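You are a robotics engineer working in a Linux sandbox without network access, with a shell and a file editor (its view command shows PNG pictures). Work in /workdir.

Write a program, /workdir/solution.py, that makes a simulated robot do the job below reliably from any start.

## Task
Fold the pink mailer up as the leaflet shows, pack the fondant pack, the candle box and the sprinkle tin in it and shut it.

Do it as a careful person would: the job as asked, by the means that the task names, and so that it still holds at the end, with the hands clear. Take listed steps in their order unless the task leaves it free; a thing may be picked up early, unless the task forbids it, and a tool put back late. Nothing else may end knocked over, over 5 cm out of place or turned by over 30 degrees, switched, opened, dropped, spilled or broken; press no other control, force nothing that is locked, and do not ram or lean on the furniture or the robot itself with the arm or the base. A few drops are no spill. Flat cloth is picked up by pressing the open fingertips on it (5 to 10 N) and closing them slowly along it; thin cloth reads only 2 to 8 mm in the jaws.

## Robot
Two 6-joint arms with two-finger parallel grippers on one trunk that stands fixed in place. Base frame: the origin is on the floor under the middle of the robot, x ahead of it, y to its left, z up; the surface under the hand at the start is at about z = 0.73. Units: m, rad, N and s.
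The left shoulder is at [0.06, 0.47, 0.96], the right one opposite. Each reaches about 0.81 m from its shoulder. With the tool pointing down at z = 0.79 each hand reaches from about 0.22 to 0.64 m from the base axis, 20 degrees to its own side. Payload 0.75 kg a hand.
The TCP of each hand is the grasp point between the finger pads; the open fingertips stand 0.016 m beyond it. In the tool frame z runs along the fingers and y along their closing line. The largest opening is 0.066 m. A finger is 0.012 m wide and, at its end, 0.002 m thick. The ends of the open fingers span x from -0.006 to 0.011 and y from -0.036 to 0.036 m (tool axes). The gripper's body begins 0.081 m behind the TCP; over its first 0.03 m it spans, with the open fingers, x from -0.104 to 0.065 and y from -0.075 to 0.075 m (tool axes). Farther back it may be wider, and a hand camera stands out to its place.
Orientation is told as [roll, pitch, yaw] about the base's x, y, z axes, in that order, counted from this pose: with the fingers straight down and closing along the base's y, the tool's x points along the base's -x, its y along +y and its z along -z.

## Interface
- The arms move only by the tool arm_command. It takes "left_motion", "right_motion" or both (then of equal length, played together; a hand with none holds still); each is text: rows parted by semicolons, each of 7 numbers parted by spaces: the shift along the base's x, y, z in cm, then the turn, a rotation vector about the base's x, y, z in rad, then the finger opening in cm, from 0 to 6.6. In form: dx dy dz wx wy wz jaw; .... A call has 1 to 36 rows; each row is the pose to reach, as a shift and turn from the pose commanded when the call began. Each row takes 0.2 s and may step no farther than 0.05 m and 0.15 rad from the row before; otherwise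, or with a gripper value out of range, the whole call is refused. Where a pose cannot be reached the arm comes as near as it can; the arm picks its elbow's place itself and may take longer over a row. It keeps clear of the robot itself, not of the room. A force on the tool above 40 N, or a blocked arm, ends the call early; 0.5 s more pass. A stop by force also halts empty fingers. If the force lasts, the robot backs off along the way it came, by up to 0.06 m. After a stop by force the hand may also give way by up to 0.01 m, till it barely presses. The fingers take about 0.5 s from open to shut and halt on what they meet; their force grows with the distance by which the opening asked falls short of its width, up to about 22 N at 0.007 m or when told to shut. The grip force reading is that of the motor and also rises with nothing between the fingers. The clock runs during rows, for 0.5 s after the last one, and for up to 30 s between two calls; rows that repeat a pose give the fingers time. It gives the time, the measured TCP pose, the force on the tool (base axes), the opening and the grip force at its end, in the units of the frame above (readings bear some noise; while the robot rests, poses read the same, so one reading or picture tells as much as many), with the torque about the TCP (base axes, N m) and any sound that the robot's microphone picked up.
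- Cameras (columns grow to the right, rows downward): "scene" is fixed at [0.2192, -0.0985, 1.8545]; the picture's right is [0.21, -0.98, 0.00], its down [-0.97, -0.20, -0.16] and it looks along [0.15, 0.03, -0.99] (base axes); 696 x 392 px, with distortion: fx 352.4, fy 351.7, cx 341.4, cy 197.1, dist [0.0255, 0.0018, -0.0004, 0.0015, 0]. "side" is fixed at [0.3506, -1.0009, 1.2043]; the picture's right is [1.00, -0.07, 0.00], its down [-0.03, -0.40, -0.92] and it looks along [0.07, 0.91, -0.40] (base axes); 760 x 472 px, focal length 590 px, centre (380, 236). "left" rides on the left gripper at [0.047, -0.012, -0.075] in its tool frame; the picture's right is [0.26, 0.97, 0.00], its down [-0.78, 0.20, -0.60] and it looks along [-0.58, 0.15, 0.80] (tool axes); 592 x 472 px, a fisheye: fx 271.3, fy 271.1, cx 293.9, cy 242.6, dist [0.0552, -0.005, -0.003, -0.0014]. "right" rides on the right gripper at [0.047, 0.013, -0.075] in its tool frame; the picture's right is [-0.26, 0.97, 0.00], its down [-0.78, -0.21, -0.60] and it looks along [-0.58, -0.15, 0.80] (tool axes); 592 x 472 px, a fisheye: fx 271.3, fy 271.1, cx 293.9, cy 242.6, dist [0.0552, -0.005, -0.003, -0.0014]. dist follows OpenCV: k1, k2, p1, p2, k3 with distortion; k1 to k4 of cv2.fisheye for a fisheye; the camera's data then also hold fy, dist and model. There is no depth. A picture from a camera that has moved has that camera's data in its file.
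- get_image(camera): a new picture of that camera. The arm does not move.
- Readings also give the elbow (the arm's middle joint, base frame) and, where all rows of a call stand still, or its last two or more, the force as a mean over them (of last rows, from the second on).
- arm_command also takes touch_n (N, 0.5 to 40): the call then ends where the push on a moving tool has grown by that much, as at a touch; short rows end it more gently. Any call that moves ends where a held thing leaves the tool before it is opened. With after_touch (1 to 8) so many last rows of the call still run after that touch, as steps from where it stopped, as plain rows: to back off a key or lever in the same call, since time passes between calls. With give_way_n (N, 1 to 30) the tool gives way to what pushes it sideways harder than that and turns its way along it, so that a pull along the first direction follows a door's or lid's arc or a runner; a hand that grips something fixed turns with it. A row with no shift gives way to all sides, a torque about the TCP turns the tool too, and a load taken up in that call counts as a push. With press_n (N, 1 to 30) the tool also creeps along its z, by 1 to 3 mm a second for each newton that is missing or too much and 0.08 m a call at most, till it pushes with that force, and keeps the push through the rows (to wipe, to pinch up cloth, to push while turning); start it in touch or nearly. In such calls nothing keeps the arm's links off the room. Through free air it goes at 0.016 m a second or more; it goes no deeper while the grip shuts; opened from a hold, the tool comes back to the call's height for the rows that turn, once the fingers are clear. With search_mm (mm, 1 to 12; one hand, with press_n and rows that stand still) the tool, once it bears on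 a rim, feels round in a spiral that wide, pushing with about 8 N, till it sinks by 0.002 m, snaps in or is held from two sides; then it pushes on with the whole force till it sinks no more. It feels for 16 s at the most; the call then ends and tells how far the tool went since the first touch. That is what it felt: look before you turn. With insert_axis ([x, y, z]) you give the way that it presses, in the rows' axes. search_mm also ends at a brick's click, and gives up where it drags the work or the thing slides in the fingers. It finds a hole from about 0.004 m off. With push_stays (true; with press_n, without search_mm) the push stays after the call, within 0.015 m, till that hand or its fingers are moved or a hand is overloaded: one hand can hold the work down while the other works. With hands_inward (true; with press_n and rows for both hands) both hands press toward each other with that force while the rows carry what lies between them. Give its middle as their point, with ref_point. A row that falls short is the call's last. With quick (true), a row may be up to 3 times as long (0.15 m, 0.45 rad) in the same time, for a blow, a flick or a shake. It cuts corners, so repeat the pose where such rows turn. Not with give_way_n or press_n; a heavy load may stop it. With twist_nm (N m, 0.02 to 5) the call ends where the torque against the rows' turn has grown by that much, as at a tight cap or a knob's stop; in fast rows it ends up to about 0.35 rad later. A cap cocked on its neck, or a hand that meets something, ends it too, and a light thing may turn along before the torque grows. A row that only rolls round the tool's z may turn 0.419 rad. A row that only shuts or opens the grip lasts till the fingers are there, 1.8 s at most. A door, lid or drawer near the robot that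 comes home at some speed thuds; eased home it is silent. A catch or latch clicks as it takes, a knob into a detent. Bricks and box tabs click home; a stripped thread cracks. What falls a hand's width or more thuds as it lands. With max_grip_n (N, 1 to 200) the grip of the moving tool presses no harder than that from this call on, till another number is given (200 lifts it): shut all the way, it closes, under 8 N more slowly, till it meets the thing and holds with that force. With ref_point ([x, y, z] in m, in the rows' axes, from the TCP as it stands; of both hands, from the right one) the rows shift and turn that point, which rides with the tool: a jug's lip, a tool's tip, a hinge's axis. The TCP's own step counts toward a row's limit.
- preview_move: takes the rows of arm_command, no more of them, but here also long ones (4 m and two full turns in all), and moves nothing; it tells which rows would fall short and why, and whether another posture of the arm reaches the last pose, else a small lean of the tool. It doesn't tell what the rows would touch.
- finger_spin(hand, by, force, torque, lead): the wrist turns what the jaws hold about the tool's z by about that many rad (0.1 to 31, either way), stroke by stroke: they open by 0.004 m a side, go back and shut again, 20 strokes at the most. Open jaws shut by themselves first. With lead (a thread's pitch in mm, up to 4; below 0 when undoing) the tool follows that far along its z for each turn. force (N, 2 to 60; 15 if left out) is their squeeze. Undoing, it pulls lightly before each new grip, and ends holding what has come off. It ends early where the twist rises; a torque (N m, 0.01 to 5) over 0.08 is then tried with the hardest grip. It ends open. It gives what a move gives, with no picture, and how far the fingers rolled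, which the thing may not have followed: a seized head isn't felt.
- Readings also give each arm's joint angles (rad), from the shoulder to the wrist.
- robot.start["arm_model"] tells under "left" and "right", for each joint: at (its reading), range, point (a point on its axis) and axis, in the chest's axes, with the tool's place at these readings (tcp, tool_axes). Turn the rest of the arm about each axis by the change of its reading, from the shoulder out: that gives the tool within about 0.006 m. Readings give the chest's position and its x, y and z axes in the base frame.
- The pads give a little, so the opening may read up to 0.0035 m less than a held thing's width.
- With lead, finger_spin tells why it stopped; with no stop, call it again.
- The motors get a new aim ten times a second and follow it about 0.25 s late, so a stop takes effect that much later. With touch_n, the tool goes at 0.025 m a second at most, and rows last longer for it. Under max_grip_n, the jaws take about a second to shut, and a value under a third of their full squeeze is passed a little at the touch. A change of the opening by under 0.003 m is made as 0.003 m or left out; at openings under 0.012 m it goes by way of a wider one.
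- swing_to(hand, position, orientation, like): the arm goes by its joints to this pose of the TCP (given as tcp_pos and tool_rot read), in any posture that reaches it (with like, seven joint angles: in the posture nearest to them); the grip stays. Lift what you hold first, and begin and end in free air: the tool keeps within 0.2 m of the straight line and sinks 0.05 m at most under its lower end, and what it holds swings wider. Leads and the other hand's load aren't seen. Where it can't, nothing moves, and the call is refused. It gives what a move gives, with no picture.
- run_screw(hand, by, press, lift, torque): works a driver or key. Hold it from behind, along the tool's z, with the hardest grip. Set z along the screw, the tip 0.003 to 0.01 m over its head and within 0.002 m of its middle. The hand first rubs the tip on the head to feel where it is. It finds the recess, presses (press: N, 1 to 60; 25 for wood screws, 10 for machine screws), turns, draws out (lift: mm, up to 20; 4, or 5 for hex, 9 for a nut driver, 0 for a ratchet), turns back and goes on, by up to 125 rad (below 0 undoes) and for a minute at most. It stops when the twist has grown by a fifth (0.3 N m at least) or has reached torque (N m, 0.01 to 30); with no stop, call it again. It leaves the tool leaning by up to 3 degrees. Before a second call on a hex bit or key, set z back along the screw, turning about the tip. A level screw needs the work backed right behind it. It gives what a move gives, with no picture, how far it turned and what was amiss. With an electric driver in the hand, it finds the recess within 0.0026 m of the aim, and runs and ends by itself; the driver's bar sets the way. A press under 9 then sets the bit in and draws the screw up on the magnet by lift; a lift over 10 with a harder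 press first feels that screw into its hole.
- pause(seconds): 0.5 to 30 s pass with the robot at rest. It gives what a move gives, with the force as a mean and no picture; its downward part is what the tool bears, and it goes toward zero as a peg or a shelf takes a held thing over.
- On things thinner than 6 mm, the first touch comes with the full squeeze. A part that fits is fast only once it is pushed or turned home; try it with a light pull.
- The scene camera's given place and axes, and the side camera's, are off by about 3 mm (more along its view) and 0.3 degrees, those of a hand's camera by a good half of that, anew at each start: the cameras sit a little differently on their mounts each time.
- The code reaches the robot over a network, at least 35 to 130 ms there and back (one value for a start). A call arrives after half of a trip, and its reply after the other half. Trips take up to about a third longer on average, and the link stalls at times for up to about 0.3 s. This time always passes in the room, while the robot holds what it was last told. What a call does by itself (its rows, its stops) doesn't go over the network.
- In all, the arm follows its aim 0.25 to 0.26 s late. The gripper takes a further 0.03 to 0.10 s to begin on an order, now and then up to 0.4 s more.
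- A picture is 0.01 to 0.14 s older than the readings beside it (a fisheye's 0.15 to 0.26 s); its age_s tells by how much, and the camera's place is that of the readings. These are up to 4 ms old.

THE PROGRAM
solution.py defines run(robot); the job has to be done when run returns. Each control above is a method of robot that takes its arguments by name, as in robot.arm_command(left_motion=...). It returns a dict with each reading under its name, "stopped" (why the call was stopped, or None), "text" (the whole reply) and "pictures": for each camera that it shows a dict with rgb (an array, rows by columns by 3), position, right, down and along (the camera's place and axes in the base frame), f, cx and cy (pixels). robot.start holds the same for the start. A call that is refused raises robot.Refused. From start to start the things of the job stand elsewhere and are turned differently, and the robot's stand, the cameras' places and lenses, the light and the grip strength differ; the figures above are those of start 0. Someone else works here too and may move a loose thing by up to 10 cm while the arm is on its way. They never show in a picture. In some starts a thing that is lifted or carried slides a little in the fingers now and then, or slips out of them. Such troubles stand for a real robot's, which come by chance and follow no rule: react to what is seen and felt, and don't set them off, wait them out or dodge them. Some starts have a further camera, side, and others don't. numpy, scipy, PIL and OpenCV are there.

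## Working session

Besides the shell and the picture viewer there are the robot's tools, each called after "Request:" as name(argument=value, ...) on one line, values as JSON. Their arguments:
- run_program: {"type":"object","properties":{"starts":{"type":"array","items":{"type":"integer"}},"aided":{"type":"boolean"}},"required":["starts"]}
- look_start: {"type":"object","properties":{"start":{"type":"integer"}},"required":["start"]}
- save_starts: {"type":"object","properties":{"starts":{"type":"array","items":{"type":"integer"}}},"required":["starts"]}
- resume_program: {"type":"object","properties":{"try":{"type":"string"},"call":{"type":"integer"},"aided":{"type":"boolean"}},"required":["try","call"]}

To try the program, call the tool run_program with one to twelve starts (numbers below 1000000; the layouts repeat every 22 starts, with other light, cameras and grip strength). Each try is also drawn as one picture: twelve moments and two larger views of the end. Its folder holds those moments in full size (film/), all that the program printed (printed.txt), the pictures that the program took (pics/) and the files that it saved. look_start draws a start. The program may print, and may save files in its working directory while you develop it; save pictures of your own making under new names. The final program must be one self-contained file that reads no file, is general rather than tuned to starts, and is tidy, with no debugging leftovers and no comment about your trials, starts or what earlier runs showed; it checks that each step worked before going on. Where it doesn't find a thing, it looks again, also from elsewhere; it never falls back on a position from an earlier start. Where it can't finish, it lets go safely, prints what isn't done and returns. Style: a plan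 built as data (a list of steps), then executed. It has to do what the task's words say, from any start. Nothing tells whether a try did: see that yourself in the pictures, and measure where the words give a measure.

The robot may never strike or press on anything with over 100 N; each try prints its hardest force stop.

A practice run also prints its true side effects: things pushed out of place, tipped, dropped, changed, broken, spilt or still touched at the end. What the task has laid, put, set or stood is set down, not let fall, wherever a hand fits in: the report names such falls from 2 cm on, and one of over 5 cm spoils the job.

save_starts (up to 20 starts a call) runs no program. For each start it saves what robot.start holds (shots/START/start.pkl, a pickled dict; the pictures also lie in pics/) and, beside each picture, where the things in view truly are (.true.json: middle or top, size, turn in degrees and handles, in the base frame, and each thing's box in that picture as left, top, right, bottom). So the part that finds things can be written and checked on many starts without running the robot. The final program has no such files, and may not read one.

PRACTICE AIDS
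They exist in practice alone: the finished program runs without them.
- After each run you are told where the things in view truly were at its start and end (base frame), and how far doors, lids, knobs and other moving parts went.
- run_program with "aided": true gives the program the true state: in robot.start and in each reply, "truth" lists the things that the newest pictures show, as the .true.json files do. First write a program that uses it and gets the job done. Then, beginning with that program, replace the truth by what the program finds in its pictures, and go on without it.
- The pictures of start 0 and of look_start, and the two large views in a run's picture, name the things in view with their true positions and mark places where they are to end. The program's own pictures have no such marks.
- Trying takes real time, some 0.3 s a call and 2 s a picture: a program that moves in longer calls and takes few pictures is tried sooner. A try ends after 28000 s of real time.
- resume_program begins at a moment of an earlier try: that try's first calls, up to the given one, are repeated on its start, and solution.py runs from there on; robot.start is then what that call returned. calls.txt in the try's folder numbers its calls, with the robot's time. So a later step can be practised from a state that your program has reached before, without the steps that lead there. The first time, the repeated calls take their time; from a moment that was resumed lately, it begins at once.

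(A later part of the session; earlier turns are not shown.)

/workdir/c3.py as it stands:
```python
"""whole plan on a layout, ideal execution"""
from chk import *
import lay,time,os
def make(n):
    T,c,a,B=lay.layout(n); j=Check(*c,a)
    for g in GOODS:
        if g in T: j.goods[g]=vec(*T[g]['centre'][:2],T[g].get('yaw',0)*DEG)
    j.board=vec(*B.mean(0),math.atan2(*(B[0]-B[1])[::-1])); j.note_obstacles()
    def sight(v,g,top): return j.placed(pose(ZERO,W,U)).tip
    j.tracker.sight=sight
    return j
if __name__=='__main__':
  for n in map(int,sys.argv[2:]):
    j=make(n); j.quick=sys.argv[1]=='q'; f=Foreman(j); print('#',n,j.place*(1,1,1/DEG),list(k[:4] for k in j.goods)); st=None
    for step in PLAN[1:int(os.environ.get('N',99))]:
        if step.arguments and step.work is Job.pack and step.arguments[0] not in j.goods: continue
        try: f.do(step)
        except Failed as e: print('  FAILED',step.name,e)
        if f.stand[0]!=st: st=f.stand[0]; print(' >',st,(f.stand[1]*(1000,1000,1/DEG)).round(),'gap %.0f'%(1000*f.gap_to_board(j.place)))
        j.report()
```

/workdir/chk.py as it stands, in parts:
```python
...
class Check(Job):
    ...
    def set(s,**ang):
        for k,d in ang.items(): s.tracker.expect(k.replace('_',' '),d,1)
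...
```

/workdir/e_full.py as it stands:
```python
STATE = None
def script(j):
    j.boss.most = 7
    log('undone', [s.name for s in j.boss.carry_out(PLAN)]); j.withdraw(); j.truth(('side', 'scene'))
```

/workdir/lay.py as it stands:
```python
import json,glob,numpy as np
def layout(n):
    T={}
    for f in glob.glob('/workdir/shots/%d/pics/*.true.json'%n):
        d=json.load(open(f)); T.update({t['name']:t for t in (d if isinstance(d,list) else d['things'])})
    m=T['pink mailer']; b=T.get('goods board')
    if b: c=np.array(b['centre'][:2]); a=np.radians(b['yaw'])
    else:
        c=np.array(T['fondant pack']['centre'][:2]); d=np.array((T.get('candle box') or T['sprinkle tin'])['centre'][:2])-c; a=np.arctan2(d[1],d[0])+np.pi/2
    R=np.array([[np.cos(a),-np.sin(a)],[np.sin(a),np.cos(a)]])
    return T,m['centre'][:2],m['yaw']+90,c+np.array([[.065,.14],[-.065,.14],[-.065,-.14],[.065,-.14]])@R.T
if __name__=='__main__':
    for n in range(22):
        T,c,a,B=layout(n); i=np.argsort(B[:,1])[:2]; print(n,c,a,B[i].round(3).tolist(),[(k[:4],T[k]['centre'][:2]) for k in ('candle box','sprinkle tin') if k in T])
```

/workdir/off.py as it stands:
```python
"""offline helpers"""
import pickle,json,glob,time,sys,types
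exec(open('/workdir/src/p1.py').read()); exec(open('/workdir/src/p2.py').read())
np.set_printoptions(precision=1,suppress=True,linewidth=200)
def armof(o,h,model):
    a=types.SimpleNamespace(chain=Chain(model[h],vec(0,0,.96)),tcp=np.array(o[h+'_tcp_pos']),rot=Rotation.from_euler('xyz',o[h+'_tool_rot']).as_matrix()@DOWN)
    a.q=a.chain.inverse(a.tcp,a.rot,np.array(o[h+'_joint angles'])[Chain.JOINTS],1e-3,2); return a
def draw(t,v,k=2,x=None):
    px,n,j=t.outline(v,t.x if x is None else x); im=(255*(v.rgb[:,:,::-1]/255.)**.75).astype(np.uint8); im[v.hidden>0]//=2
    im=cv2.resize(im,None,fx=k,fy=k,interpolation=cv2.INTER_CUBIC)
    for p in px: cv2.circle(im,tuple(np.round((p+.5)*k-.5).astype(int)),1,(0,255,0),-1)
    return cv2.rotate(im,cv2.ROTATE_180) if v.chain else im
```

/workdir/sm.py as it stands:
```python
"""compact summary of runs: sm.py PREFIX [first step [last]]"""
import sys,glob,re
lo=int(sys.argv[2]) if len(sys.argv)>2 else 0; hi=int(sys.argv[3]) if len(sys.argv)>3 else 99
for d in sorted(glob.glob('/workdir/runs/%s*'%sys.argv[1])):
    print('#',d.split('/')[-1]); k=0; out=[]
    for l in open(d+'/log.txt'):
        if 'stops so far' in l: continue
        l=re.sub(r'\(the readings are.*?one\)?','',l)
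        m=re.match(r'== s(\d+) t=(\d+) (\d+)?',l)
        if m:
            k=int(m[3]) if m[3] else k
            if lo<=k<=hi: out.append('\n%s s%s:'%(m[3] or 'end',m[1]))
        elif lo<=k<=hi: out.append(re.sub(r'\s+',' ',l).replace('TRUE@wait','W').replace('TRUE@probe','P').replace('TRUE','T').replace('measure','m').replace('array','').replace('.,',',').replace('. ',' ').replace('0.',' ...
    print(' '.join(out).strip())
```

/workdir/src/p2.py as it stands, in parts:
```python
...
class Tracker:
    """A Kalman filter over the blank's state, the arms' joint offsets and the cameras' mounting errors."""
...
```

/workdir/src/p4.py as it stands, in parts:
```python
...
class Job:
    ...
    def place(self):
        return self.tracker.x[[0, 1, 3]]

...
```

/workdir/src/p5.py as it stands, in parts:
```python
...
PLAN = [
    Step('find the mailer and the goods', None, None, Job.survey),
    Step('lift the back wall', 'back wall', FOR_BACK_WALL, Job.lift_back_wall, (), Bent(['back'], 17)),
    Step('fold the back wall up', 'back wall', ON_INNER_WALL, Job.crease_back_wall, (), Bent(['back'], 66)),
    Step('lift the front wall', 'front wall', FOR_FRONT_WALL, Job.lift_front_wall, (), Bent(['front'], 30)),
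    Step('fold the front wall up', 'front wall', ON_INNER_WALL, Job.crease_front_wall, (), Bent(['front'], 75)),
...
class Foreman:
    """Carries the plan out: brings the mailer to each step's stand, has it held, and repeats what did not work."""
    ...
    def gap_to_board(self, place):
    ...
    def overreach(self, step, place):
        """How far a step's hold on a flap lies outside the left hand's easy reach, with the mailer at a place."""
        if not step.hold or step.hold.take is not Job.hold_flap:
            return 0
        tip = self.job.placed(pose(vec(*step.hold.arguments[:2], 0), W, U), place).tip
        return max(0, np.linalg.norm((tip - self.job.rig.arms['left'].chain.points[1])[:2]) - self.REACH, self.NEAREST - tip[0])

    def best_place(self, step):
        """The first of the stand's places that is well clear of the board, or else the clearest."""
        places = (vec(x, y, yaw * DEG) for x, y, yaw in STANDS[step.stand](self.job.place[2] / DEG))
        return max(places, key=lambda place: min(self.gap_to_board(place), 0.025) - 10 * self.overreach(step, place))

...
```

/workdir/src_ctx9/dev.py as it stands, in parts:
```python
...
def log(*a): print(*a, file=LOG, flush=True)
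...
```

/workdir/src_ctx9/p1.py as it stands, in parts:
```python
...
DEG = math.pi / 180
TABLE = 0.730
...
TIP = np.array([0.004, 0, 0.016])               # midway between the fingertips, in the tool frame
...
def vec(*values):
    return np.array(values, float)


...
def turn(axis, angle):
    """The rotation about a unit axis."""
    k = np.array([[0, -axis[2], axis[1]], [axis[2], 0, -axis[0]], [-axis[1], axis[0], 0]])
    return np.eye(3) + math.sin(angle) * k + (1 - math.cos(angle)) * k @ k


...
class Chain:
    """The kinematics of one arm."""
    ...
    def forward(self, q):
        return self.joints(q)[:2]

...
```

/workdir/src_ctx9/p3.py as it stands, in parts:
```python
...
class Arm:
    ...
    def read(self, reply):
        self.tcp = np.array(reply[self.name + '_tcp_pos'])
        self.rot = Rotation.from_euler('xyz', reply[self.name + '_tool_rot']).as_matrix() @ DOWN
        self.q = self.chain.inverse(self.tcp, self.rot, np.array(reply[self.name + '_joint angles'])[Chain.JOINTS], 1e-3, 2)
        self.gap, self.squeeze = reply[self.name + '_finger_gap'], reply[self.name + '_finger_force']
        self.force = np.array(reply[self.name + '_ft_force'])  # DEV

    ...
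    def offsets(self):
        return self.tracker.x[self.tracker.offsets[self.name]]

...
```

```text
truly, at the start (base frame, m): pink mailer middle [0.329, -0.326, 0.731], turned -100.0 degrees; fondant pack middle [0.432, 0.081, 0.746], turned -130.0 degrees; pink mailer inside top [0.332, -0.327, 0.733], turned -100.0 degrees; candle box middle [0.506, 0.03, 0.746], turned -121.0 degrees; sprinkle tin middle [0.358, 0.132, 0.746], turned -125.0 degrees; pink mailer back wall middle [0.423, -0.343, 0.731], turned to -0.0 degrees (shut 90.0, open 0.0); pink mailer left back ear middle [0.441, -0.228, 0.731], turned to 0.0 degrees (shut 90.0, open 0.0); pink mailer left outer wall middle [0.351, -0.198, 0.731], turned to -0.0 degrees (shut 90.0, open 0.0); pink mailer front wall middle [0.235, -0.31, 0.731], turned to 0.0 degrees (shut 90.0, open 0.0); pink mailer left inner wall middle [0.364, -0.12, 0.731], turned to 0.0 degrees (shut 90.0, open 0.0); goods board middle [0.432, 0.081, 0.734], turned -125.0 degrees; pink mailer left wall top middle [0.358, -0.159, 0.731], turned to 0.0 degrees (shut 90.0, open 0.0); pink mailer right back ear middle [0.401, -0.457, 0.731], turned to 0.0 degrees (shut 90.0, open 0.0); pink mailer lid middle [0.515, -0.359, 0.731], turned to -0.0 degrees (shut 90.0, open 0.0); pink mailer right outer wall middle [0.306, -0.454, 0.731], turned to -0.0 degrees (shut 90.0, open 0.0); pink mailer left front ear middle [0.256, -0.195, 0.731], turned to -0.0 degrees (shut 90.0, open 0.0)
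truly, at the end (base frame, m): pink mailer right wall top middle [0.323, -0.269, 0.804], turned to 94.7 degrees (shut 90.0, open 0.0); pink mailer right outer wall middle [0.323, -0.272, 0.768], turned to 89.7 degrees (shut 90.0, open 0.0); pink mailer right inner wall middle [0.324, -0.265, 0.768], turned to 84.7 degrees (shut 90.0, open 0.0); goods board middle [0.432, 0.08, 0.734], turned -124.0 degrees; pink mailer right lid wing middle [0.326, -0.257, 0.776], turned to 98.0 degrees (shut 90.0, open 0.0); pink mailer left wall top middle [0.344, -0.09, 0.805], turned to 80.8 degrees (shut 90.0, open 0.0); pink mailer lid middle [0.334, -0.179, 0.803], turned to 90.9 degrees (shut 90.0, open 0.0); pink mailer left outer wall middle [0.344, -0.086, 0.768], turned to 89.7 degrees (shut 90.0, open 0.0); pink mailer left inner wall middle [0.343, -0.093, 0.77], turned to 98.6 degrees (shut 90.0, open 0.0); pink mailer left lid wing middle [0.344, -0.099, 0.775], turned to 93.0 degrees (shut 90.0, open 0.0); pink mailer tuck flap middle [0.277, -0.173, 0.768], turned to 88.7 degrees (shut 90.0, open 0.0); pink mailer front wall middle [0.275, -0.173, 0.768], turned to 89.3 degrees (shut 90.0, open 0.0); pink mailer back wall middle [0.392, -0.186, 0.768], turned to 91.0 degrees (shut 90.0, open 0.0)
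truly, parts that move: pink mailer back wall turns from 90 (shut) to 0 (open) degrees: -0 at the start, -0 to 137.5 on the way, 91 at the end; pink mailer left back ear turns from 90 (shut) to 0 (open) degrees: 0 at the start, -3.9 to 148.9 on the way, 90.1 at the end; pink mailer left outer wall turns from 90 (shut) to 0 (open) degrees: -0 at the start, -0.4 to 90.4 on the way, 89.7 at the end; pink mailer front wall turns from 90 (shut) to 0 (open) degrees: 0 at the start, 0 to 143.7 on the way, 89.3 at the end; pink mailer left inner wall turns from 90 (shut) to 0 (open) degrees: 0 at the start, -0.2 to 108.1 on the way, 98.6 at the end; pink mailer left wall top turns from 90 (shut) to 0 (open) degrees: 0 at the start, -0.3 to 98 on the way, 80.8 at the end; pink mailer right back ear turns from 90 (shut) to 0 (open) degrees: 0 at the start, -1 to 156.8 on the way, 89.5 at the end; pink mailer lid turns from 90 (shut) to 0 (open) degrees: -0 at the start, -10.1 to 91 on the way, 90.9 at the end
lift the back wall: the card is not bent far enough
lift the front wall: the card is not bent far enough
lift the left edge: the mailer is not where it was
pack the candle box: a finger came down on the candle box

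start 21: the program ran to its end; ended at 1679 s after 743 calls; force stops 6, the hardest at 53 N; side effects: kit box lid is still touched; kit box left dust is still touched; kit box left roll is still touched; picture: runs/057_start21/film.png
truly, at the start (base frame, m): pink mailer middle [0.305, -0.291, 0.731], turned -90.0 degrees; fondant pack middle [0.479, 0.157, 0.746], turned -37.0 degrees; pink mailer inside top [0.309, -0.291, 0.733], turned -90.0 degrees; candle box middle [0.527, 0.233, 0.746], turned -28.0 degrees; sprinkle tin middle [0.431, 0.081, 0.746], turned -32.0 degrees; goods board middle [0.479, 0.157, 0.734], turned -32.0 degrees; pink mailer left inner wall middle [0.306, -0.082, 0.731], turned to 0.0 degrees (shut 90.0, open 0.0); pink mailer left wall top middle [0.306, -0.121, 0.731], turned to 0.0 degrees (shut 90.0, open 0.0); pink mailer left back ear middle [0.4, -0.175, 0.731], turned to 0.0 degrees (shut 90.0, open 0.0); pink mailer left outer wall middle [0.305, -0.161, 0.731], turned to -0.0 degrees (shut 90.0, open 0.0); pink mailer back wall middle [0.401, -0.291, 0.731], turned to -0.0 degrees (shut 90.0, open 0.0); pink mailer left lid wing middle [0.495, -0.182, 0.731], turned to 0.0 degrees (shut 90.0, open 0.0); pink mailer lid middle [0.495, -0.291, 0.731], turned to -0.0 degrees (shut 90.0, open 0.0); pink mailer left front ear middle [0.211, -0.174, 0.731], turned to -0.0 degrees (shut 90.0, open 0.0); pink mailer front wall middle [0.21, -0.291, 0.731], turned to 0.0 degrees (shut 90.0, open 0.0); pink mailer right back ear middle [0.399, -0.408, 0.731], turned to 0.0 degrees (shut 90.0, open 0.0)
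truly, at the end (base frame, m): pink mailer middle [0.331, -0.177, 0.732], turned -101.0 degrees; candle box middle [0.344, -0.147, 0.742], turned -18.0 degrees; pink mailer left wall top middle [0.348, -0.089, 0.804], turned to 94.9 degrees (shut 90.0, open 0.0); pink mailer left lid wing middle [0.343, -0.1, 0.798], turned to 98.7 degrees (shut 90.0, open 0.0); pink mailer tuck flap middle [0.28, -0.167, 0.809], turned to 102.3 degrees (shut 90.0, open 0.0); pink mailer left outer wall middle [0.349, -0.086, 0.768], turned to 89.6 degrees (shut 90.0, open 0.0); pink mailer left inner wall middle [0.348, -0.093, 0.768], turned to 84.5 degrees (shut 90.0, open 0.0); pink mailer left front ear middle [0.316, -0.083, 0.767], turned to 89.5 degrees (shut 90.0, open 0.0); pink mailer lid middle [0.337, -0.178, 0.823], turned to 71.6 degrees (shut 90.0, open 0.0); pink mailer right lid wing middle [0.313, -0.254, 0.798], turned to 96.7 degrees (shut 90.0, open 0.0); pink mailer front wall middle [0.273, -0.166, 0.768], turned to 89.5 degrees (shut 90.0, open 0.0); pink mailer right wall top middle [0.314, -0.266, 0.804], turned to 94.5 degrees (shut 90.0, open 0.0); pink mailer right front ear middle [0.282, -0.26, 0.767], turned to 89.5 degrees (shut 90.0, open 0.0); pink mailer right inner wall middle [0.315, -0.262, 0.768], turned to 84.9 degrees (shut 90.0, open 0.0); pink mailer right outer wall middle [0.314, -0.269, 0.768], turned to 89.6 degrees (shut 90.0, open 0.0); pink mailer back wall middle [0.39, -0.189, 0.768], turned to 89.4 degrees (shut 90.0, open 0.0)
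truly, parts that move: pink mailer left inner wall turns from 90 (shut) to 0 (open) degrees: 0 at the start, 0 to 109.4 on the way, 84.5 at the end; pink mailer left wall top turns from 90 (shut) to 0 (open) degrees: 0 at the start, -0.3 to 98.2 on the way, 94.9 at the end; pink mailer left back ear turns from 90 (shut) to 0 (open) degrees: 0 at the start, -5.1 to 155.4 on the way, 90.1 at the end; pink mailer left outer wall turns from 90 (shut) to 0 (open) degrees: -0 at the start, -0.2 to 90.4 on the way, 89.6 at the end; pink mailer back wall turns from 90 (shut) to 0 (open) degrees: -0 at the start, -0 to 138.1 on the way, 89.4 at the end; pink mailer left lid wing turns from 90 (shut) to 0 (open) degrees: 0 at the start, -14.1 to 158.1 on the way, 98.7 at the end; pink mailer lid turns from 90 (shut) to 0 (open) degrees: -0 at the start, -3.4 to 72.2 on the way, 71.6 at the end; pink mailer left front ear turns from 90 (shut) to 0 (open) degrees: -0 at the start, -14.1 to 164.5 on the way, 89.5 at the end
lift the front wall: the card is not bent far enough
shut the lid: the right arm stopped short (stopped in row 19 (right hand): the held thing left the tool; the commanded pose is now the measured one)
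shut the lid: the right arm stopped short (stopped in row 13 (right hand): the force on the tool passed its limit at 53 N (the readings are from after the stop); the commanded pose is now the measured one)
shut the lid: the right arm stopped short (stopped in row 13 (right hand): the force on the tool passed its limit at 43 N (the readings are from after the stop); the commanded pose is now the measured one)
shut the lid: the right arm stopped short (stopped in row 13 (right hand): the force on the tool passed its limit at 44 N (the readings are from after the stop); the commanded pose is now the measured one)
shut the lid: the right arm stopped short (stopped in row 13 (right hand): the force on the tool passed its limit at 49 N (the readings are from after the stop); the commanded pose is now the measured one)
shut the lid: the right arm stopped short (stopped in row 13 (right hand): the force on the tool passed its limit at 46 N (the readings are from after the stop); the commanded pose is now the measured one)
```

```bash
cd /workdir
for s in 0 1 13 21; do python3 sm.py 057_start$s 22 24 | sed '/^#/!s/(stopped in row[^;]*;[^;]*;//g' | head -5 | cut -c1-420; done 2>&1 | head -40
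```

```text
# 057_start0
22 s614: W lt=95 li=85 rw=161 cand IN[ 9 30 11.] yaw -1 tilt 0 fond IN[ 15 -33 11.] yaw 0 tilt 0 spri IN[18 -6 28.] yaw -53 tilt 0; m@630 rw 91/96; T rw=96; 
23 s631: look r@634 85/12 rw 89/96; TEXT 636 stopped in row 19 (right hand): the force on the tool passed its limit at 47 N (the readings are from after the stop); the commanded pose is now the md on; FAILED@636 the right arm stopped short  find@649 [-13.4 -2.5 -1.9] rw 89/95; 
23 s656: TEXT 665 stopped in row 16 (right hand): the force on the tool passed its limit at 48 N (the readings are from after the stop); the commanded pose is now the md on; FAILED@665 the right arm stopped short  
23 s685: FORCE 689 [([-12, 12, 33.]), ([ 5, -1, -.])]; P (.325 -.173 -12) lid=46 lw=102 cand IN[ 9 31 11.] yaw -1 tilt 0 fond IN[ 14 -33 11.] yaw -1 tilt 0 spri IN[18 -6 28.] yaw -53 tilt 0; P lid=64 lw=122; TEXT 697 stopped in row 13 (right hand): the force on the tool passed its limit at 48 N (the readings are from after the stop); the commanded pose is now the md on; FAILED@697 the right arm stopped short  STOP;
# 057_start1
22 s618: W (.333 -.171 -7) lt=95 li=86 rw=159 fond IN[ 17 -34 11.] yaw 179 tilt 0 spri IN[20 -3 28.] yaw 61 tilt 0; m@634 rw 92/94; T rw=94; 
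23 s635: P lid=46 tuck=114 lw=100; TEXT 644 stopped in row 1 (right hand): the held thing left the tool; the commanded pose is now the md one; FAILED@644 the right arm stopped short  find@657 [-8.1 -4.3 -7.6] lid -2/22 tuck 77/83; 
23 s664: P (.330 -.170 -8); P lid=64 lw=121; TEXT 678 stopped in row 14 (right hand): the force on the tool passed its limit at 45 N (the readings are from after the stop); the commanded pose is now the md on; FAILED@678 the right arm stopped short  find@691 [-13.8 -.8 -.6] lid 23/40; 
23 s698: look r@704 104/3 lw 95/102; P lid=52 tuck=112 lw=108; P lid=67 tuck=108 lw=134; TEXT 712 stopped in row 12 (right hand): the force on the tool passed its limit at 50 N (the readings are from after the stop); the commanded pose is now the md on; FAILED@712 the right arm stopped short  
# 057_start13
22 s546: W lt=95 li=85 rw=162; m@562 rw 91/96; T rw=96; 
23 s563: TEXT 571 stopped in row 19 (right hand): the held thing left the tool; the commanded pose is now the md one; FAILED@571 the right arm stopped short  T lid=44 tuck=113 lw=103; find@584 [-4.7 .6 -.9] lid -2/22; 
23 s591: P (.343 -.168 -7) lid=49 lw=108 cand IN[15 32 11.] yaw 181 tilt 0 fond IN[ 10 -33 11.] yaw 178 tilt 0; P lid=65 lw=138; TEXT 603 stopped in row 12 (right hand): the force on the tool passed its limit at 48 N (the readings are from after the stop); the commanded pose is now the md on; FAILED@603 the right arm stopped short  find@616 lid 22/39; 
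23 s623: look r@629 109/3 lw 94/100; P lid=50 tuck=112 lw=104; P lid=67 lw=124; TEXT 637 stopped in row 13 (right hand): the force on the tool passed its limit at 46 N (the readings are from after the stop); the commanded pose is now the md on; FAILED@637 the right arm stopped short  
# 057_start21
22 s524: W (.340 -.174 -6) rw=163 cand IN[ 7 32 11.] yaw -8 tilt 0 fond IN[ 11 -29 11.] yaw -3 tilt 0; m@540 rw 93/97; T rw=97; 
23 s541: TEXT 546 stopped in row 19 (right hand): the held thing left the tool; the commanded pose is now the md one; FAILED@546 the right arm stopped short  T lid=48 tuck=112 spri IN[18 3 28.] yaw -22 tilt 0; find@559 lid -1/25; 
23 s566: P (.333 -.176 -8) lw=105 lt=95 li=85 cand IN[ 6 32 11.] yaw -7 tilt 0 fond IN[ 11 -30 11.] yaw -2 tilt 0; P lid=65 lw=132; TEXT 578 stopped in row 13 (right hand): the force on the tool passed its limit at 53 N (the readings are from after the stop); the commanded pose is now the md on; FAILED@578 the right arm stopped short  find@591 lid 25/39; 
23 s598: P lid=51 tuck=114 lw=103; P lid=66 lw=126; TEXT 610 stopped in row 13 (right hand): the force on the tool passed its limit at 43 N (the readings are from after the stop); the commanded pose is now the md on; FAILED@610 the right arm stopped short  
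```

```bash
cd /workdir && python3 sm.py 057_start7 9 10 | head -5 | cut -c1-400; python3 sm.py 057_start16 | head -6 | cut -c1-400; grep -h "heard" runs/057_start*/log.txt | sed 's/ *TEXT [0-9]* //' | sort | uniq -c; grep -c heard runs/057_start*/log.txt | tr '\n' ' ' | sed 's/runs.057_//g; s/.log.txt//g'
```

```text
# 057_start7
9 s261: m@274 back 90/90; P back=90 ro=90 rt=57 ri=33; W rfe=89 rt=89 ri=38; m@289 ro 47/47 rt 49/52 ri 22/20; T ro=47 rt=52 ri=20; 
10 s290: P (.391 -.272 35 tilt 1) rbe=90 ro=90 rt=70 ri=110; P (.392 -.272 36) rt=80 ri=100; m@313 ro 89/90 rt 84/80 ri 96/99; FAILED@313 the tabs of the right wall did not click home ['roll_wall_over:1366']; 
10 s315: P (.392 -.272 35 tilt 1) front=88; P (.393 -.272 36); P rt=84 ri=95; m@337 ro 88/90 rt 84/86 ri 96/94; FAILED@337 the tabs of the right wall did not click home ['roll_wall_over:1366']; 
10 s339: P (.391 -.272 35 tilt 1); P (.393 -.272 36); m@361 ro 89/90 rt 84/86 ri 96/94; FAILED@361 the tabs of the right wall did not click home ['roll_wall_over:1366']; 
# 057_start16
0 s0: T (.350 -.341 -6); 
1 s13: drag [ 331 -32.]; TEXT 28 left hand out of reach, approached as far as the arm can: row 6 (row 6: joint 2 at its end (1 is at the shoulder); short by .008 m and .017 rad); FAILED@28 the left arm stopped short (out of reach) ['hold_flap:1054', 'press_on:1046']; T (.342 -.325 -5); 
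1 s44: FAILED@48 the left arm stopped short (out of reach) ['hold_flap:1054', 'press_on:1046']; 
1 s64: FAILED@68 the left arm stopped short (out of reach) ['hold_flap:1054', 'press_on:1046']; 
1 s84: FAILED@88 the left arm stopped short (out of reach) ['hold_flap:1054', 'press_on:1046']; 
     20 heard: click, click
start0:2 start1:2 start13:2 start16:0 start19:2 start2:2 start21:2 start3:2 start4:2 start5:2 start7:0 start9:2 
```

```bash
cd /workdir && for s in 0 1 2 3 4 5 9 13 19 21; do python3 sm.py 057_start$s 10 10 | tail -n +2 | cut -c1-230; done; ls runs/057_start7 | grep -v pkl; sed -n '296,303p' runs/057_start7/calls.txt | cut -c1-150; python3 - <<'E'
import pickle
s=pickle.load(open('/workdir/shots/7/start.pkl','rb')); s0=pickle.load(open('/workdir/shots/0/start.pkl','rb'))
print(set(s)^set(s0)); print([l[:150] for l in s['text'].split('\n') if not l.startswith(('left_','right_'))][:12])
E
```

```text
10 s325: P (.394 -.272 35 tilt 1) ro=90 rt=70 ri=110; TEXT 332 heard: click, click; P (.394 -.272 36) rt=81 ri=99; m@342 ro 88/90 rt 84/81 ri 96/99;
10 s275: look r@277 161/17 rt 45/37 ri 18/30; P ro=90 rt=70 ri=110; TEXT 292 heard: click, click; P rt=80 ri=99; m@300 ro 90/90 rt 84/80 ri 96/99;
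# 057_start13
10 s265: look r@267 163/11 ri 21/27; P (.391 -.271 35 tilt 1) ro=90 rt=69 ri=111; TEXT 272 heard: click, click; P (.392 -.271 36) rt=80 ri=100; m@282 ro 89/90 rt 84/80 ri 96/100;
# 057_start16

# 057_start19
10 s287: look r@289 172/19 rt 49/56 ri 19/13; P ro=90 rt=70 ri=110; P rt=74 ri=106; TEXT 301 heard: click, click; P rt=82 ri=98; m@309 ro 89/90 rt 84/82 ri 96/98;
10 s286: P (.393 -.277 35 tilt 1) ro=90 rt=71 ri=109; P (.394 -.277 35); TEXT 299 heard: click, click; P rt=80 ri=99; m@307 ro 90/90 rt 84/80 ri 96/99;
# 057_start21
10 s262: P (.392 -.272 35 tilt 1) rfe=90 ro=90 rt=69 ri=111; P (.393 -.272 35) rt=79 ri=102; TEXT 271 heard: click, click; m@279 ro 90/90 rt 84/80 ri 96/100;
10 s273: P (.378 -.283 33 tilt 1) ro=90 rt=69 ri=111; TEXT 280 heard: click, click; P (.380 -.282 35) rt=80 ri=100; m@290 ro 89/90 rt 84/80 ri 96/99;
10 s270: look r@272 140/20 rt 47/39 ri 21/33; P ro=90 rt=69 ri=111; P rt=80 ri=101; TEXT 279 heard: click, click; m@287 ro 89/90 rt 84/79 ri 96/100;
10 s283: P (.382 -.280 34 tilt 1) ro=90 rt=70 ri=110; TEXT 290 heard: click, click; P (.382 -.280 35) rt=81 ri=99; m@300 ro 89/90 rt 84/81 ri 96/98;
10 s271: P ro=90 rt=70 ri=110; TEXT 284 heard: click, click; P rbe=90 rt=80 ri=99; m@292 ro 89/90 rt 84/80 ri 96/99;
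10 s265: look r@267 163/11 ri 21/27; P (.391 -.271 35 tilt 1) ro=90 rt=69 ri=111; TEXT 272 heard: click, click; P (.392 -.271 36) rt=80 ri=100; m@282 ro 89/90 rt 84/80 ri 96/100;
10 s287: look r@289 172/19 rt 49/56 ri 19/13; P ro=90 rt=70 ri=110; P rt=74 ri=106; TEXT 301 heard: click, click; P rt=82 ri=98; m@309 ro 89/90 rt 84/82 ri 96/98;
10 s262: P (.392 -.272 35 tilt 1) rfe=90 ro=90 rt=69 ri=111; P (.393 -.272 35) rt=79 ri=102; TEXT 271 heard: click, click; m@279 ro 90/90 rt 84/80 ri 96/100;
calls.txt
film
film.png
log.txt
pics
printed.txt
solution.py
296 598.5 s get_image
297 601.1 s arm_command
298 601.2 s get_image
299 603.2 s arm_command
300 604.9 s arm_command
301 606.4 s arm_command
302 608.1 s arm_command
303 609.1 s arm_command
set()
['time_s: 0.0', 'chest position: [0.0, -0.0001, 0.96]', 'chest axes: [[1.0, -0.0004, 0.0], [0.0004, 1.0, 0.0], [0.0, 0.0, 1.0]]']
```

```bash
cd /workdir && cat > tr.py <<'E'
"""tr.py RUN step hand : tip of a hand in the (tracked) mailer frame for the calls of a step (first try); optional call range"""
import sys,re,glob,pickle
from off import *
exec(open('/workdir/src/p3.py').read())
def rows(d,step,hand,rng=None):
    T=pickle.load(open(d+'/trace.pkl','rb')); model=pickle.load(open(sorted(glob.glob(d+'/s*.pkl'))[0],'rb'))['model']; ch=Chain(model[hand],vec(0,0,.96)); t=Tracker()
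    marks=[(int(a),int(b) if b else 99) for a,b in re.findall(r'== s(\d+) t=\d+ (\d+)?',open(d+'/log.txt').read())]+[(9999,99)]
    k=[i for i,m in enumerate(marks) if m[1]==step]
    if not k: return
    lo,hi=rng or (marks[k[0]][0],marks[k[0]+1][0])
    for r in T:
        if lo<r['n']<=hi:
            x=r['x']; R=turn(W,-x[3]); o=[]
            for q in (r[hand]['q'],r[hand]['aim']):
                p,rot=ch.forward(q+x[t.offsets[hand]]); o.append(R@(p+rot@TIP-vec(x[0],x[1],TABLE))*1000)
            yield r['n'],o[0],o[0]-o[1],R@r[hand]['push'],R@r[hand]['force'],r[hand]['gap']*1000
if __name__=='__main__':
    for d in sorted(glob.glob('/workdir/runs/%s'%sys.argv[1])):
        print('#',d[-12:]); last=None
        for n,p,e,push,f,gap in rows(d,int(sys.argv[2]),sys.argv[3],tuple(map(int,sys.argv[4:6]))):
            if last is None or abs(p-last).max()>.8: print(' ',n,p.round(),'err',e,'push',push.round(),'F',f.round(),'gap %.0f'%gap); last=p
E
python3 - <<'E'
from tr import *
for d in sorted(glob.glob('/workdir/runs/057*')):
    o=[]
    for step,hand in ((22,'left'),(20,'right'),(11,'left')):
        R=list(rows(d,step,hand)); P=[i for i,r in enumerate(R) if r[3][2]<-12]
        if P: i=P[0]; o.append('%s above %s on %s F%.0f end %s'%(hand[0],R[i-1][2].round(),R[i][1].round(),R[i][4][2],R[-1][1].round()))
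    print(d[-7:],' | '.join(o[:2]))
E
```

```text
_start0 l above [-1. -1. -1.] on [-10.  84.  79.] F32 end [-8. 85. 79.] | r above [ 4. -1. -0.] on [ -5. -85.  83.] F32 end [ -5. -82.  82.]
_start1 l above [-2. -2. -3.] on [-9. 84. 78.] F27 end [-8. 85. 79.] | r above [ 1. -1.  3.] on [ -5. -85.  82.] F33 end [ -6. -83.  82.]
start13 l above [-2.  0.  0.] on [-10.  84.  78.] F29 end [-9. 85. 78.] | r above [ 1. -2.  1.] on [ -7. -84.  82.] F30 end [ -6. -84.  82.]
start16 
start19 l above [-1. -1. -1.] on [-6. 87. 81.] F30 end [-6. 87. 81.] | r above [ 6. -0.  1.] on [ -4. -84.  82.] F27 end [ -5. -83.  82.]
_start2 l above [ 1. -1. -0.] on [-3. 88. 81.] F33 end [-2. 89. 81.] | r above [ 5. -0.  0.] on [ -5. -85.  81.] F23 end [ -5. -84.  80.]
start21 l above [0. 0. 1.] on [-4. 88. 79.] F29 end [-3. 90. 79.] | r above [ 3. -0.  1.] on [ -5. -85.  82.] F28 end [ -6. -84.  81.]
_start3 l above [ 0. -0. -1.] on [-8. 87. 77.] F28 end [-8. 87. 77.] | r above [2. 0. 1.] on [ -6. -85.  83.] F30 end [ -5. -84.  82.]
_start4 l above [-3. -1. -1.] on [-4. 88. 79.] F31 end [-4. 89. 79.] | r above [ 1. -1. -1.] on [ -5. -84.  82.] F30 end [ -5. -84.  82.]
_start5 l above [-2. -1. -3.] on [-4. 89. 79.] F31 end [-3. 90. 79.] | r above [ 1. -1. -2.] on [ -6. -85.  83.] F32 end [ -5. -84.  83.]
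_start7 
_start9 l above [-0. -1. -0.] on [-5. 88. 80.] F32 end [-4. 88. 80.] | r above [ 4. -0. -1.] on [ -5. -85.  82.] F29 end [ -6. -83.  81.]
```

```bash
cd /workdir && f() { python3 sm.py 057_start$1 $2 $3 | sed 's/(stopped in row[^;]*;[^;]*;//g; s/\[.[a-z_]*:[0-9]*.[^]]*\]//g' | cut -c1-${4:-420}; }; f 0 18 18; f 4 18 18; f 13 18 18; f 19 18 18; f 1 17 17 600
```

```text
# 057_start0
18 s506: sight cand s [-1 -5.2 -1 ]; sight cand l [ .3 -4.6 0 ]; sight cand l [-1.4 -7 -5 ]; FAILED@513 the candle box has been moved ; T cand [308 116 746.] yaw -172 tilt 0; 
18 s529: sight cand s [-1 -5.1 -2 ]; sight cand l [ 1.2 -.2 -1 ]; sight cand l [ 1 -.2 -1 ]; P cand IN[ 9 31 11.] yaw 0 tilt 0;
# 057_start4
18 s434: sight cand s [-.4 -1.2 0 ]; sight cand l [1.4 1.7 0 ]; sight cand l [1.2 2.1 1 ]; FAILED@442 the candle box has been moved ; T cand [565 209 746.] yaw 17 tilt 0; 
18 s459: sight cand s [-.7 -.8 0 ]; sight cand l [.9 5 0 ]; sight cand l [-.3 5.5 1 ]; P cand IN[ 8 28 11.] yaw 0 tilt 0; T fond IN[ 13 -32 11.] yaw 2 tilt 0;
# 057_start13
18 s433: sight cand s [-1 -7.4 0 ]; sight cand r [-4.1 -6 -1 ]; sight cand r [-4.2 -5.7 -1 ]; TEXT 442 the right forearm leant on something, up to 13 N; FAILED@442 a finger came down on the candle box ; T (.330 -.110 -80 tilt 5) lid=-2 cand [525 -38 746.] yaw -152 tilt 0 fond IN[ 12 -29 16.] yaw 179 tilt 5; find@452 tuck -2/23; 
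18 s459: sight cand s [-.9 -7.7 0 ]; sight cand r [-1.6 -6 -1 ]; sight cand r [-1.2 -5.6 -1 ]; P (.330 -.111 -81 tilt 10) tuck=61 fond IN[ 14 -28 19.] yaw 179 tilt 10; P (.330 -.111 -81) cand IN[13 32 11.] yaw 179 tilt 0 fond IN[ 12 -28 11.] yaw 179 tilt 0; T (.333 -.109 -81) tuck=30 cand IN[14 32 11.] yaw 180 tilt 0;
# 057_start19
18 s517: sight cand s [ 4 -1 .]; sight cand r [2.6 3.1 1 ]; TEXT 524 the right forearm leant on something, up to 9 N; sight cand r [2.5 2.2 1 ]; FAILED@526 a finger came down on the candle box ; T (.326 -.115 -78) lid=-10 fond IN[ 14 -33 12.] yaw 0 tilt 0; find@536 tuck 1/29; 
18 s543: sight cand s [ 4.6 -1 -1 ]; sight cand r [ 9.2 -.6 -1 ]; sight cand r [ 9.1 -.6 -1 ]; P (.325 -.130 -71 tilt 4) lid=-1 tuck=55 cand [502 32 747.] yaw -121 tilt 0 fond IN[ 15 -31 15.] yaw 0 tilt 4; look r@561 22/62; P (.325 -.130 -71) cand IN[ 6 34 11.] yaw 180 tilt 0 fond IN[ 13 -32 11.] yaw 0 tilt 0; T tuck=33;
# 057_start1
17 s468: carry [ 335 -110 28.]; T (.335 -.105 -79); sight fond s [ .5 -5.3 -1 ]; sight fond l [ .9 -5.5 0 ]; sight fond l [ .9 -5.6 0 ]; TEXT 493 stopped in row 6 (left hand): the held thing left the tool; the commanded pose is now the md one; FAILED@493 the left arm stopped short  T fond [414 118 746.] yaw 60 tilt 12; 
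17 s510: sight fond s [ 2 -2.8 2 ]; sight fond l [ 3.7 -.9 1 ]; sight fond l [ 4.2 -.2 2 ]; P fond IN[ 16 -35 11.] yaw 179 tilt 0; T (.332 -.104 -78);
# 057_start13
17 s397: carry [ 335 -110 28.]; T (.330 -.108 -79); sight fond s [-.7 -7 -2 ]; sight fond l [-.6 -7.7 -1 ]; sight fond l [-.8 -7.4 -1 ]; P fond IN[ 11 -30 12.] yaw 180 tilt 0;
# 057_start16

# 057_start19
17 s483: carry [ 335 -110 28.]; T (.328 -.108 -80); sight fond s [ 3.3 -1 -1 ]; sight fond l [2.4 2 1 ]; sight fond l [2 1.5 1 ]; P fond IN[ 12 -34 12.] yaw 0 tilt 0;
```

```bash
cd /workdir && f() { python3 sm.py 057_start$1 $2 $3 | sed 's/(stopped in row[^;]*;[^;]*;//g; s/\[.[a-z_]*:[0-9]*.[^]]*\]//g' | cut -c1-${4:-420}; }; f 1 11 12; f 2 12 13; f 19 12 13; f 0 15 16; f 0 3 3 250
```

```text
# 057_start1
11 s301: carry [ 360 -210 193.]; T (.360 -.208 193) front=88; W (.359 -.202 194) lbe=153 rt=94 ri=86; m@332 lbe 94/91; T lbe=91; 
12 s333: W (.353 -.156 192) lfe=78; FAILED@347 the mailer is not where it was ; T lfe=54; find@360 lt -7/0; 
12 s367: carry [ 360 -210 193.]; look r@369 58/53; T (.357 -.205 194); look r@384 118/21 lt -7/0; W lfe=165; m@392 lfe 99/98 lt -8/0; T lfe=98;
# 057_start13
11 s283: carry [ 360 -210 193.]; T (.363 -.207 193) front=88; W lbe=156 rt=94 ri=86; m@314 lbe 94/93; T (.364 -.210 193) lbe=93; 
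12 s315: W lfe=165; m@326 lfe 98/98; T lfe=98;
# 057_start16

# 057_start19
11 s310: carry [ 360 -210 193.]; T (.353 -.207 192) front=88; W (.352 -.200 193) lbe=149 rt=95 ri=86; m@341 lbe 92/88; T lbe=88; 
12 s342: W (.353 -.196 195) lfe=159; m@353 lfe 93/93; T lfe=93;
# 057_start2
12 s340: W lfe=165; m@351 lfe 99/98; T lfe=98; 
13 s352: W (.364 -.206 193); m@371 lt -9/-1 li 12/-0; FAILED@371 the card is not bent far enough []; 
13 s373: look r@375 87/13 lt -10/-1 li 10/-0; look r@377 53/10 lt -10/-1 li 9/-0; W (.363 -.201 194); m@391 lt -12/-0 li 13/0; FAILED@391 the card is not bent far enough []; 
13 s393: look r@395 90/10 lt -13/-0 li 12/0; look r@397 50/11 lt -13/-0 li 12/0; W (.358 -.161 193); FAILED@415 the mailer is not where it was ; find@428 lt -14/1 li 15/1; 
13 s435: carry [ 360 -210 193.]; T (.363 -.208 195); look r@452 86/11 lt -15/0 li 15/0; look r@454 51/11 lt -15/0 li 15/0; W lt=15 li=27; m@469 lt -11/4 li 23/12; T lt=4 li=12;
# 057_start21
12 s312: W lfe=164; m@323 lfe 99/98; T lfe=98; 
13 s324: W (.361 -.205 193) lo=10 lt=21 li=17; m@342 lt -4/8 li 18/6; T lt=8 li=6;
# 057_start19
12 s342: W (.353 -.196 195) lfe=159; m@353 lfe 93/93; T lfe=93; 
13 s354: W (.348 -.157 193); FAILED@376 the mailer is not where it was ; find@389 lt -10/-0 li 9/-0; 
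13 s396: carry [ 360 -210 193.]; look r@398 61/49; T (.356 -.212 192); look r@413 78/13 lt -11/0 li 9/-0; look r@415 52/10 lt -11/0 li 9/-0; W (.355 -.205 193) lt=21 li=22; m@430 lt -9/6 li 20/8; T lt=6 li=8;
# 057_start0
15 s420: look r@422 65/10 lt -5/7 li 19/8; P lo=90 lt=55 li=18; W lfe=90 lt=98; m@434 lo 50/50 lt 47/56 li 18/8; T lo=50 lt=56 li=8; 
16 s435: look r@437 71/9 lt 47/56 li 18/8; P (.364 -.200 195 tilt 1) lo=90 lt=70 li=110; TEXT 442 heard: click, click; P (.364 -.199 195) lt=81 li=99; m@452 lt 61/82 li 85/98; FAILED@452 the left wall sprang open again ; 
16 s454: P (.363 -.196 195 tilt 1); P (.363 -.196 195); m@471 lt 84/83 li 96/96;
# 057_start0
3 s66: drag [ 394 -27.]; W (.399 -.270 -5) back=73; m@104 front 1/0; FAILED@104 the card is not bent far enough []; 
3 s106: m@125 front 1/0; FAILED@125 the card is not bent far enough []; 
3 s127: W (.402 -.271 -4); m@146 front 3/2; FAILED@146 the card is not bent far enough []; 
3 s166: W (.407 -.274 -2) front=75; m@189 front 42/42; T front=42;
```

```bash
cd /workdir
python3 - <<'E'
from tr import *
import ms
for d in sorted(glob.glob('/workdir/runs/057*')):
    L=open(d+'/log.txt').read(); T=pickle.load(open(d+'/trace.pkl','rb')); o=[]
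    marks=[(int(a),int(b) if b else 99) for a,b in re.findall(r'== s(\d+) t=\d+ (\d+)?',L)]
    V_=pickle.load(open(d+'/views.pkl','rb')); P=[(v['n'],v['T']['pink mailer']) for v in V_ if 'pink mailer' in v['T']]
    # holds
    model=pickle.load(open(sorted(glob.glob(d+'/s*.pkl'))[0],'rb'))['model']; ch=Chain(model['left'],vec(0,0,.96)); t=Tracker(); last=0
    for r in T:
        on=r['left']['push'][2]<-16 and r['n']<260
        if on and not last:
            p,rot=ch.forward(r['left']['aim']+r['x'][t.offsets['left']]); tip=p+rot@TIP
            o.append('%.0f(%.0f,F%.0f)'%(1000*np.linalg.norm((tip-ch.points[1])[:2]),(ch.limits[1,1]-r['left']['aim'][1])/DEG if 1 else 0,r['left']['force'][2]))
        last=on
    print(d[-7:],*o)
print(ch.limits[1])
E
grep -h -A3 "drag" runs/057_start*/log.txt | grep -E "drag|TRUE" | sed 's/TRUE[@a-z]*//; s/ [a-z]*=[-0-9]*//g' | tr -d '\n' | sed 's/  */ /g; s/ drag/\n/g' | cut -c1-48 | paste - - - | head -14
```

```text
_start0 670(10,F26) 627(18,F29) 691(6,F28) 695(6,F29) 646(14,F27) 680(10,F28)
_start1 661(12,F27) 618(19,F26) 690(6,F25) 642(15,F26) 678(11,F28) 681(10,F23)
start13 662(13,F28) 610(21,F28) 696(7,F28) 643(16,F28) 700(6,F23) 680(11,F26)
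start16 709(1,F14) 709(1,F14) 709(2,F16) 709(1,F16) 710(1,F15) 711(1,F14) 710(1,F13)
start19 666(11,F28) 628(18,F27) 705(3,F25) 656(12,F24) 680(11,F26) 681(10,F26)
_start2 663(11,F26) 624(18,F28) 694(5,F28) 648(13,F28) 677(11,F27) 681(10,F27)
start21 663(13,F27) 609(21,F30) 683(10,F27) 630(18,F27) 688(9,F27) 679(11,F26)
_start3 663(13,F30) 613(21,F26) 689(8,F29) 639(16,F27) 695(7,F27) 682(10,F30)
_start4 661(13,F28) 611(21,F28) 685(9,F28) 634(17,F29) 691(8,F25) 680(11,F28)
_start5 663(12,F27) 618(20,F28) 690(7,F27) 641(16,F26) 677(12,F27) 681(11,F27)
_start7 673(10,F32) 632(17,F33) 705(3,F20) 658(12,F27) 668(13,F25) 682(10,F20)
_start9 664(11,F28) 623(18,F28) 691(6,F30) 643(14,F27) 679(11,F28) 683(9,F26)
[-1.8  1.2]
	 [ 359. -270.] (0.357 -0.276 -5)	 [ 394. -270.] (0.399 -0.270 -5)
 [ 335. -309.] (0.362 -0.259 -5) (0.357 -0.262 -	 [ 392. -270.] (0.397 -0.268 -5)	 [ 336. -270.] (0.340 -0.275 0)
 [ 390. -295.] (0.389 -0.288 1)	 [ 331. -320.] (0.342 -0.325 -5)	 [ 352. -270.]
 [ 352. -270.] (0.345 -0.275 -9)	 [ 383. -290.] (0.383 -0.292 -7)	 [ 339. -299.] (0.365 -0.236 -6)
 [ 360. -270.] (0.370 -0.266 -7)	 [ 392. -270.] (0.403 -0.271 -7)	 [ 350. -270.]
 [ 350. -270.] (0.358 -0.272 3)	 [ 402. -270.] (0.405 -0.269 3)	 [ 352. -270.] (0.346 -0.276 -1)
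 [ 399. -270.]	 [ 399. -270.] (0.399 -0.276 -1)	 [ 348. -270.] (0.350 -0.271 0)
 [ 400. -270.] (0.402 -0.273 2)	 [ 339. -300.] (0.352 -0.256 -4)	 [ 357. -270.] (0.354 -0.270 -5)
 [ 394. -270.] (0.392 -0.273 -5)	 [ 321. -325.] (0.359 -0.276 -24)	 [ 336. -306.] (0.353 -0.272 -5)
 [ 343. -285.] (0.351 -0.285 -5)	 [ 394. -280.] (0.399 -0.285 -6)	 [ 335. -310.] (0.362 -0.265 -6)
 [ 393. -270.] (0.394 -0.270 -6)		
```

```bash
cd /workdir && cat > c7.py <<'E'
from c3 import *
for n in range(22):
    j=make(n); f=Foreman(j); yaw=j.place[2]/DEG; o=[]
    for y0 in ([yaw] if -12<yaw<4 else [-2,-8]):
      for R in map(float,sys.argv[1:]):
        f.REACH=R; j.tracker.x[3]=y0*DEG; g=[]
        for k,ang in ((1,{}),(3,dict(back=80)),(5,dict(back=80,front=85)),(7,dict(back=80,front=85))):
            j.set(back=0,front=0); j.set(**ang); p=f.best_place(PLAN[k]); g.append((round(1000*f.gap_to_board(p)),round(1000*f.overreach(PLAN[k],p))))
        if min(a for a,b in g)<15 or max(b for a,b in g): o.append('yaw %d R%.3f: '%(y0,R)+' '.join('%d%s'%(a,'!%d'%b if b else '') for a,b in g))
    if o: print(n,' | '.join(o))
E
OMP_NUM_THREADS=1 python3 c7.py .708 .697; OMP_NUM_THREADS=1 timeout 500 python3 c3.py f 13 19 2>&1 | sed -n '/> packing/,/> lid/p' | cut -c1-200
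```

```text
13 yaw -2 R0.708: 26 3 28 71 | yaw -2 R0.697: 26 -3 28 71 | yaw -8 R0.708: 27 -13 28 71 | yaw -8 R0.697: 27 -19 28 71
16 yaw -6 R0.708: 19 3 16 28 | yaw -6 R0.697: 13 -5 11 28
19 yaw -10 R0.697: 33 12 31 107
 > packing [ 335. -110.  280.] gap 29
   release:92 l right front ear/tip 3; right outer/tip 3; right top/tip -1; right inner/tip -1
   set_down:649 l front/d405 4; right outer/rail 6; right top/rail 6; right inner/rail 5
   set_down:651 l front/d405 4; right outer/rail 6; right top/finger 5; right inner/finger 4
   set_down:653 l right top/finger 5; right inner/finger 4
   pick:610 r tuck/forearm 4; left wing/rail -1
   pick:623 r tuck/forearm -17; left wing/rail -1; lid/forearm 19
   pick:626 r lid/forearm 6; tuck/forearm -29; left back ear/d405 -1; left wing/rail -1; left outer/d405 -1; left top/d405 1; left inner/d405 -1; left front ear/d405 0
   pick:630 r lid/forearm 6; tuck/forearm -27; left front ear/d405 3; left back ear/d405 -1; left wing/rail 1; left outer/d405 -1; left top/d405 0; left inner/d405 -1
   pick:631 r lid/forearm 6; tuck/forearm -27; left front ear/d405 3; left back ear/d405 -1; left wing/rail 1; left outer/d405 -1; left top/d405 0; left inner/d405 -1
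   pick:637 r lid/forearm 18; tuck/forearm -18; left back ear/d405 6; left wing/rail -1; left outer/d405 4; left top/d405 2; left inner/d405 1
   pack:695 r tuck/forearm 5; left wing/rail 2
   set_down:648 r tuck/forearm 8
   set_down:649 r front/finger 4; tuck/forearm 8
   set_down:651 r front/finger 4; tuck/forearm 8; left top/finger 5; left inner/finger 4
   set_down:653 r tuck/forearm 8; left top/finger 5; left inner/finger 4
 > lid [ 335. -175.  353.] gap 55
 > packing [ 335. -110.  280.] gap 38
   release:92 l right front ear/tip 3; right outer/tip 3; right top/tip -1; right inner/tip -1
   pick:623 l front/d405 4
   pick:626 l front/d405 -1
   pick:630 l front/d405 -1
   pick:631 l front/d405 -1
   pick:637 l front/d405 -0
   set_down:649 l front/d405 4; right outer/rail 6; right top/rail 6; right inner/rail 5
   set_down:651 l front/d405 4; right outer/rail 6; right top/finger 5; right inner/finger 4
   set_down:653 l right top/finger 5; right inner/finger 4
   pick:610 r tuck/finger 5; tuck/forearm 5
   pick:623 r tuck/forearm -17; left top/d405 4; left inner/d405 6
   pick:626 r tuck/forearm -31; left front ear/d405 -1; left outer/d405 -1; left top/d405 -1; left inner/d405 -1; lid/forearm 12; left wing/forearm 9
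   pick:630 r lid/forearm 15; tuck/forearm -29; left front ear/d405 -0; left wing/forearm 11; left outer/d405 -1; left top/d405 1; left inner/d405 -1
   pick:631 r lid/forearm 15; tuck/forearm -29; left front ear/d405 -0; left wing/forearm 11; left outer/d405 -1; left top/d405 1; left inner/d405 -1
   pick:637 r tuck/forearm -19; left front ear/d405 3; left outer/d405 -0; left top/d405 -1; left inner/d405 -0
   pack:695 r tuck/forearm 1
   set_down:648 r tuck/forearm 8
   set_down:649 r front/finger 4; tuck/forearm 8
   set_down:651 r front/finger 4; tuck/forearm 8; left top/finger 5; left inner/finger 4
   set_down:653 r tuck/forearm 8; left top/finger 5; left inner/finger 4
 > lid [ 335. -175.  353.] gap 66
```

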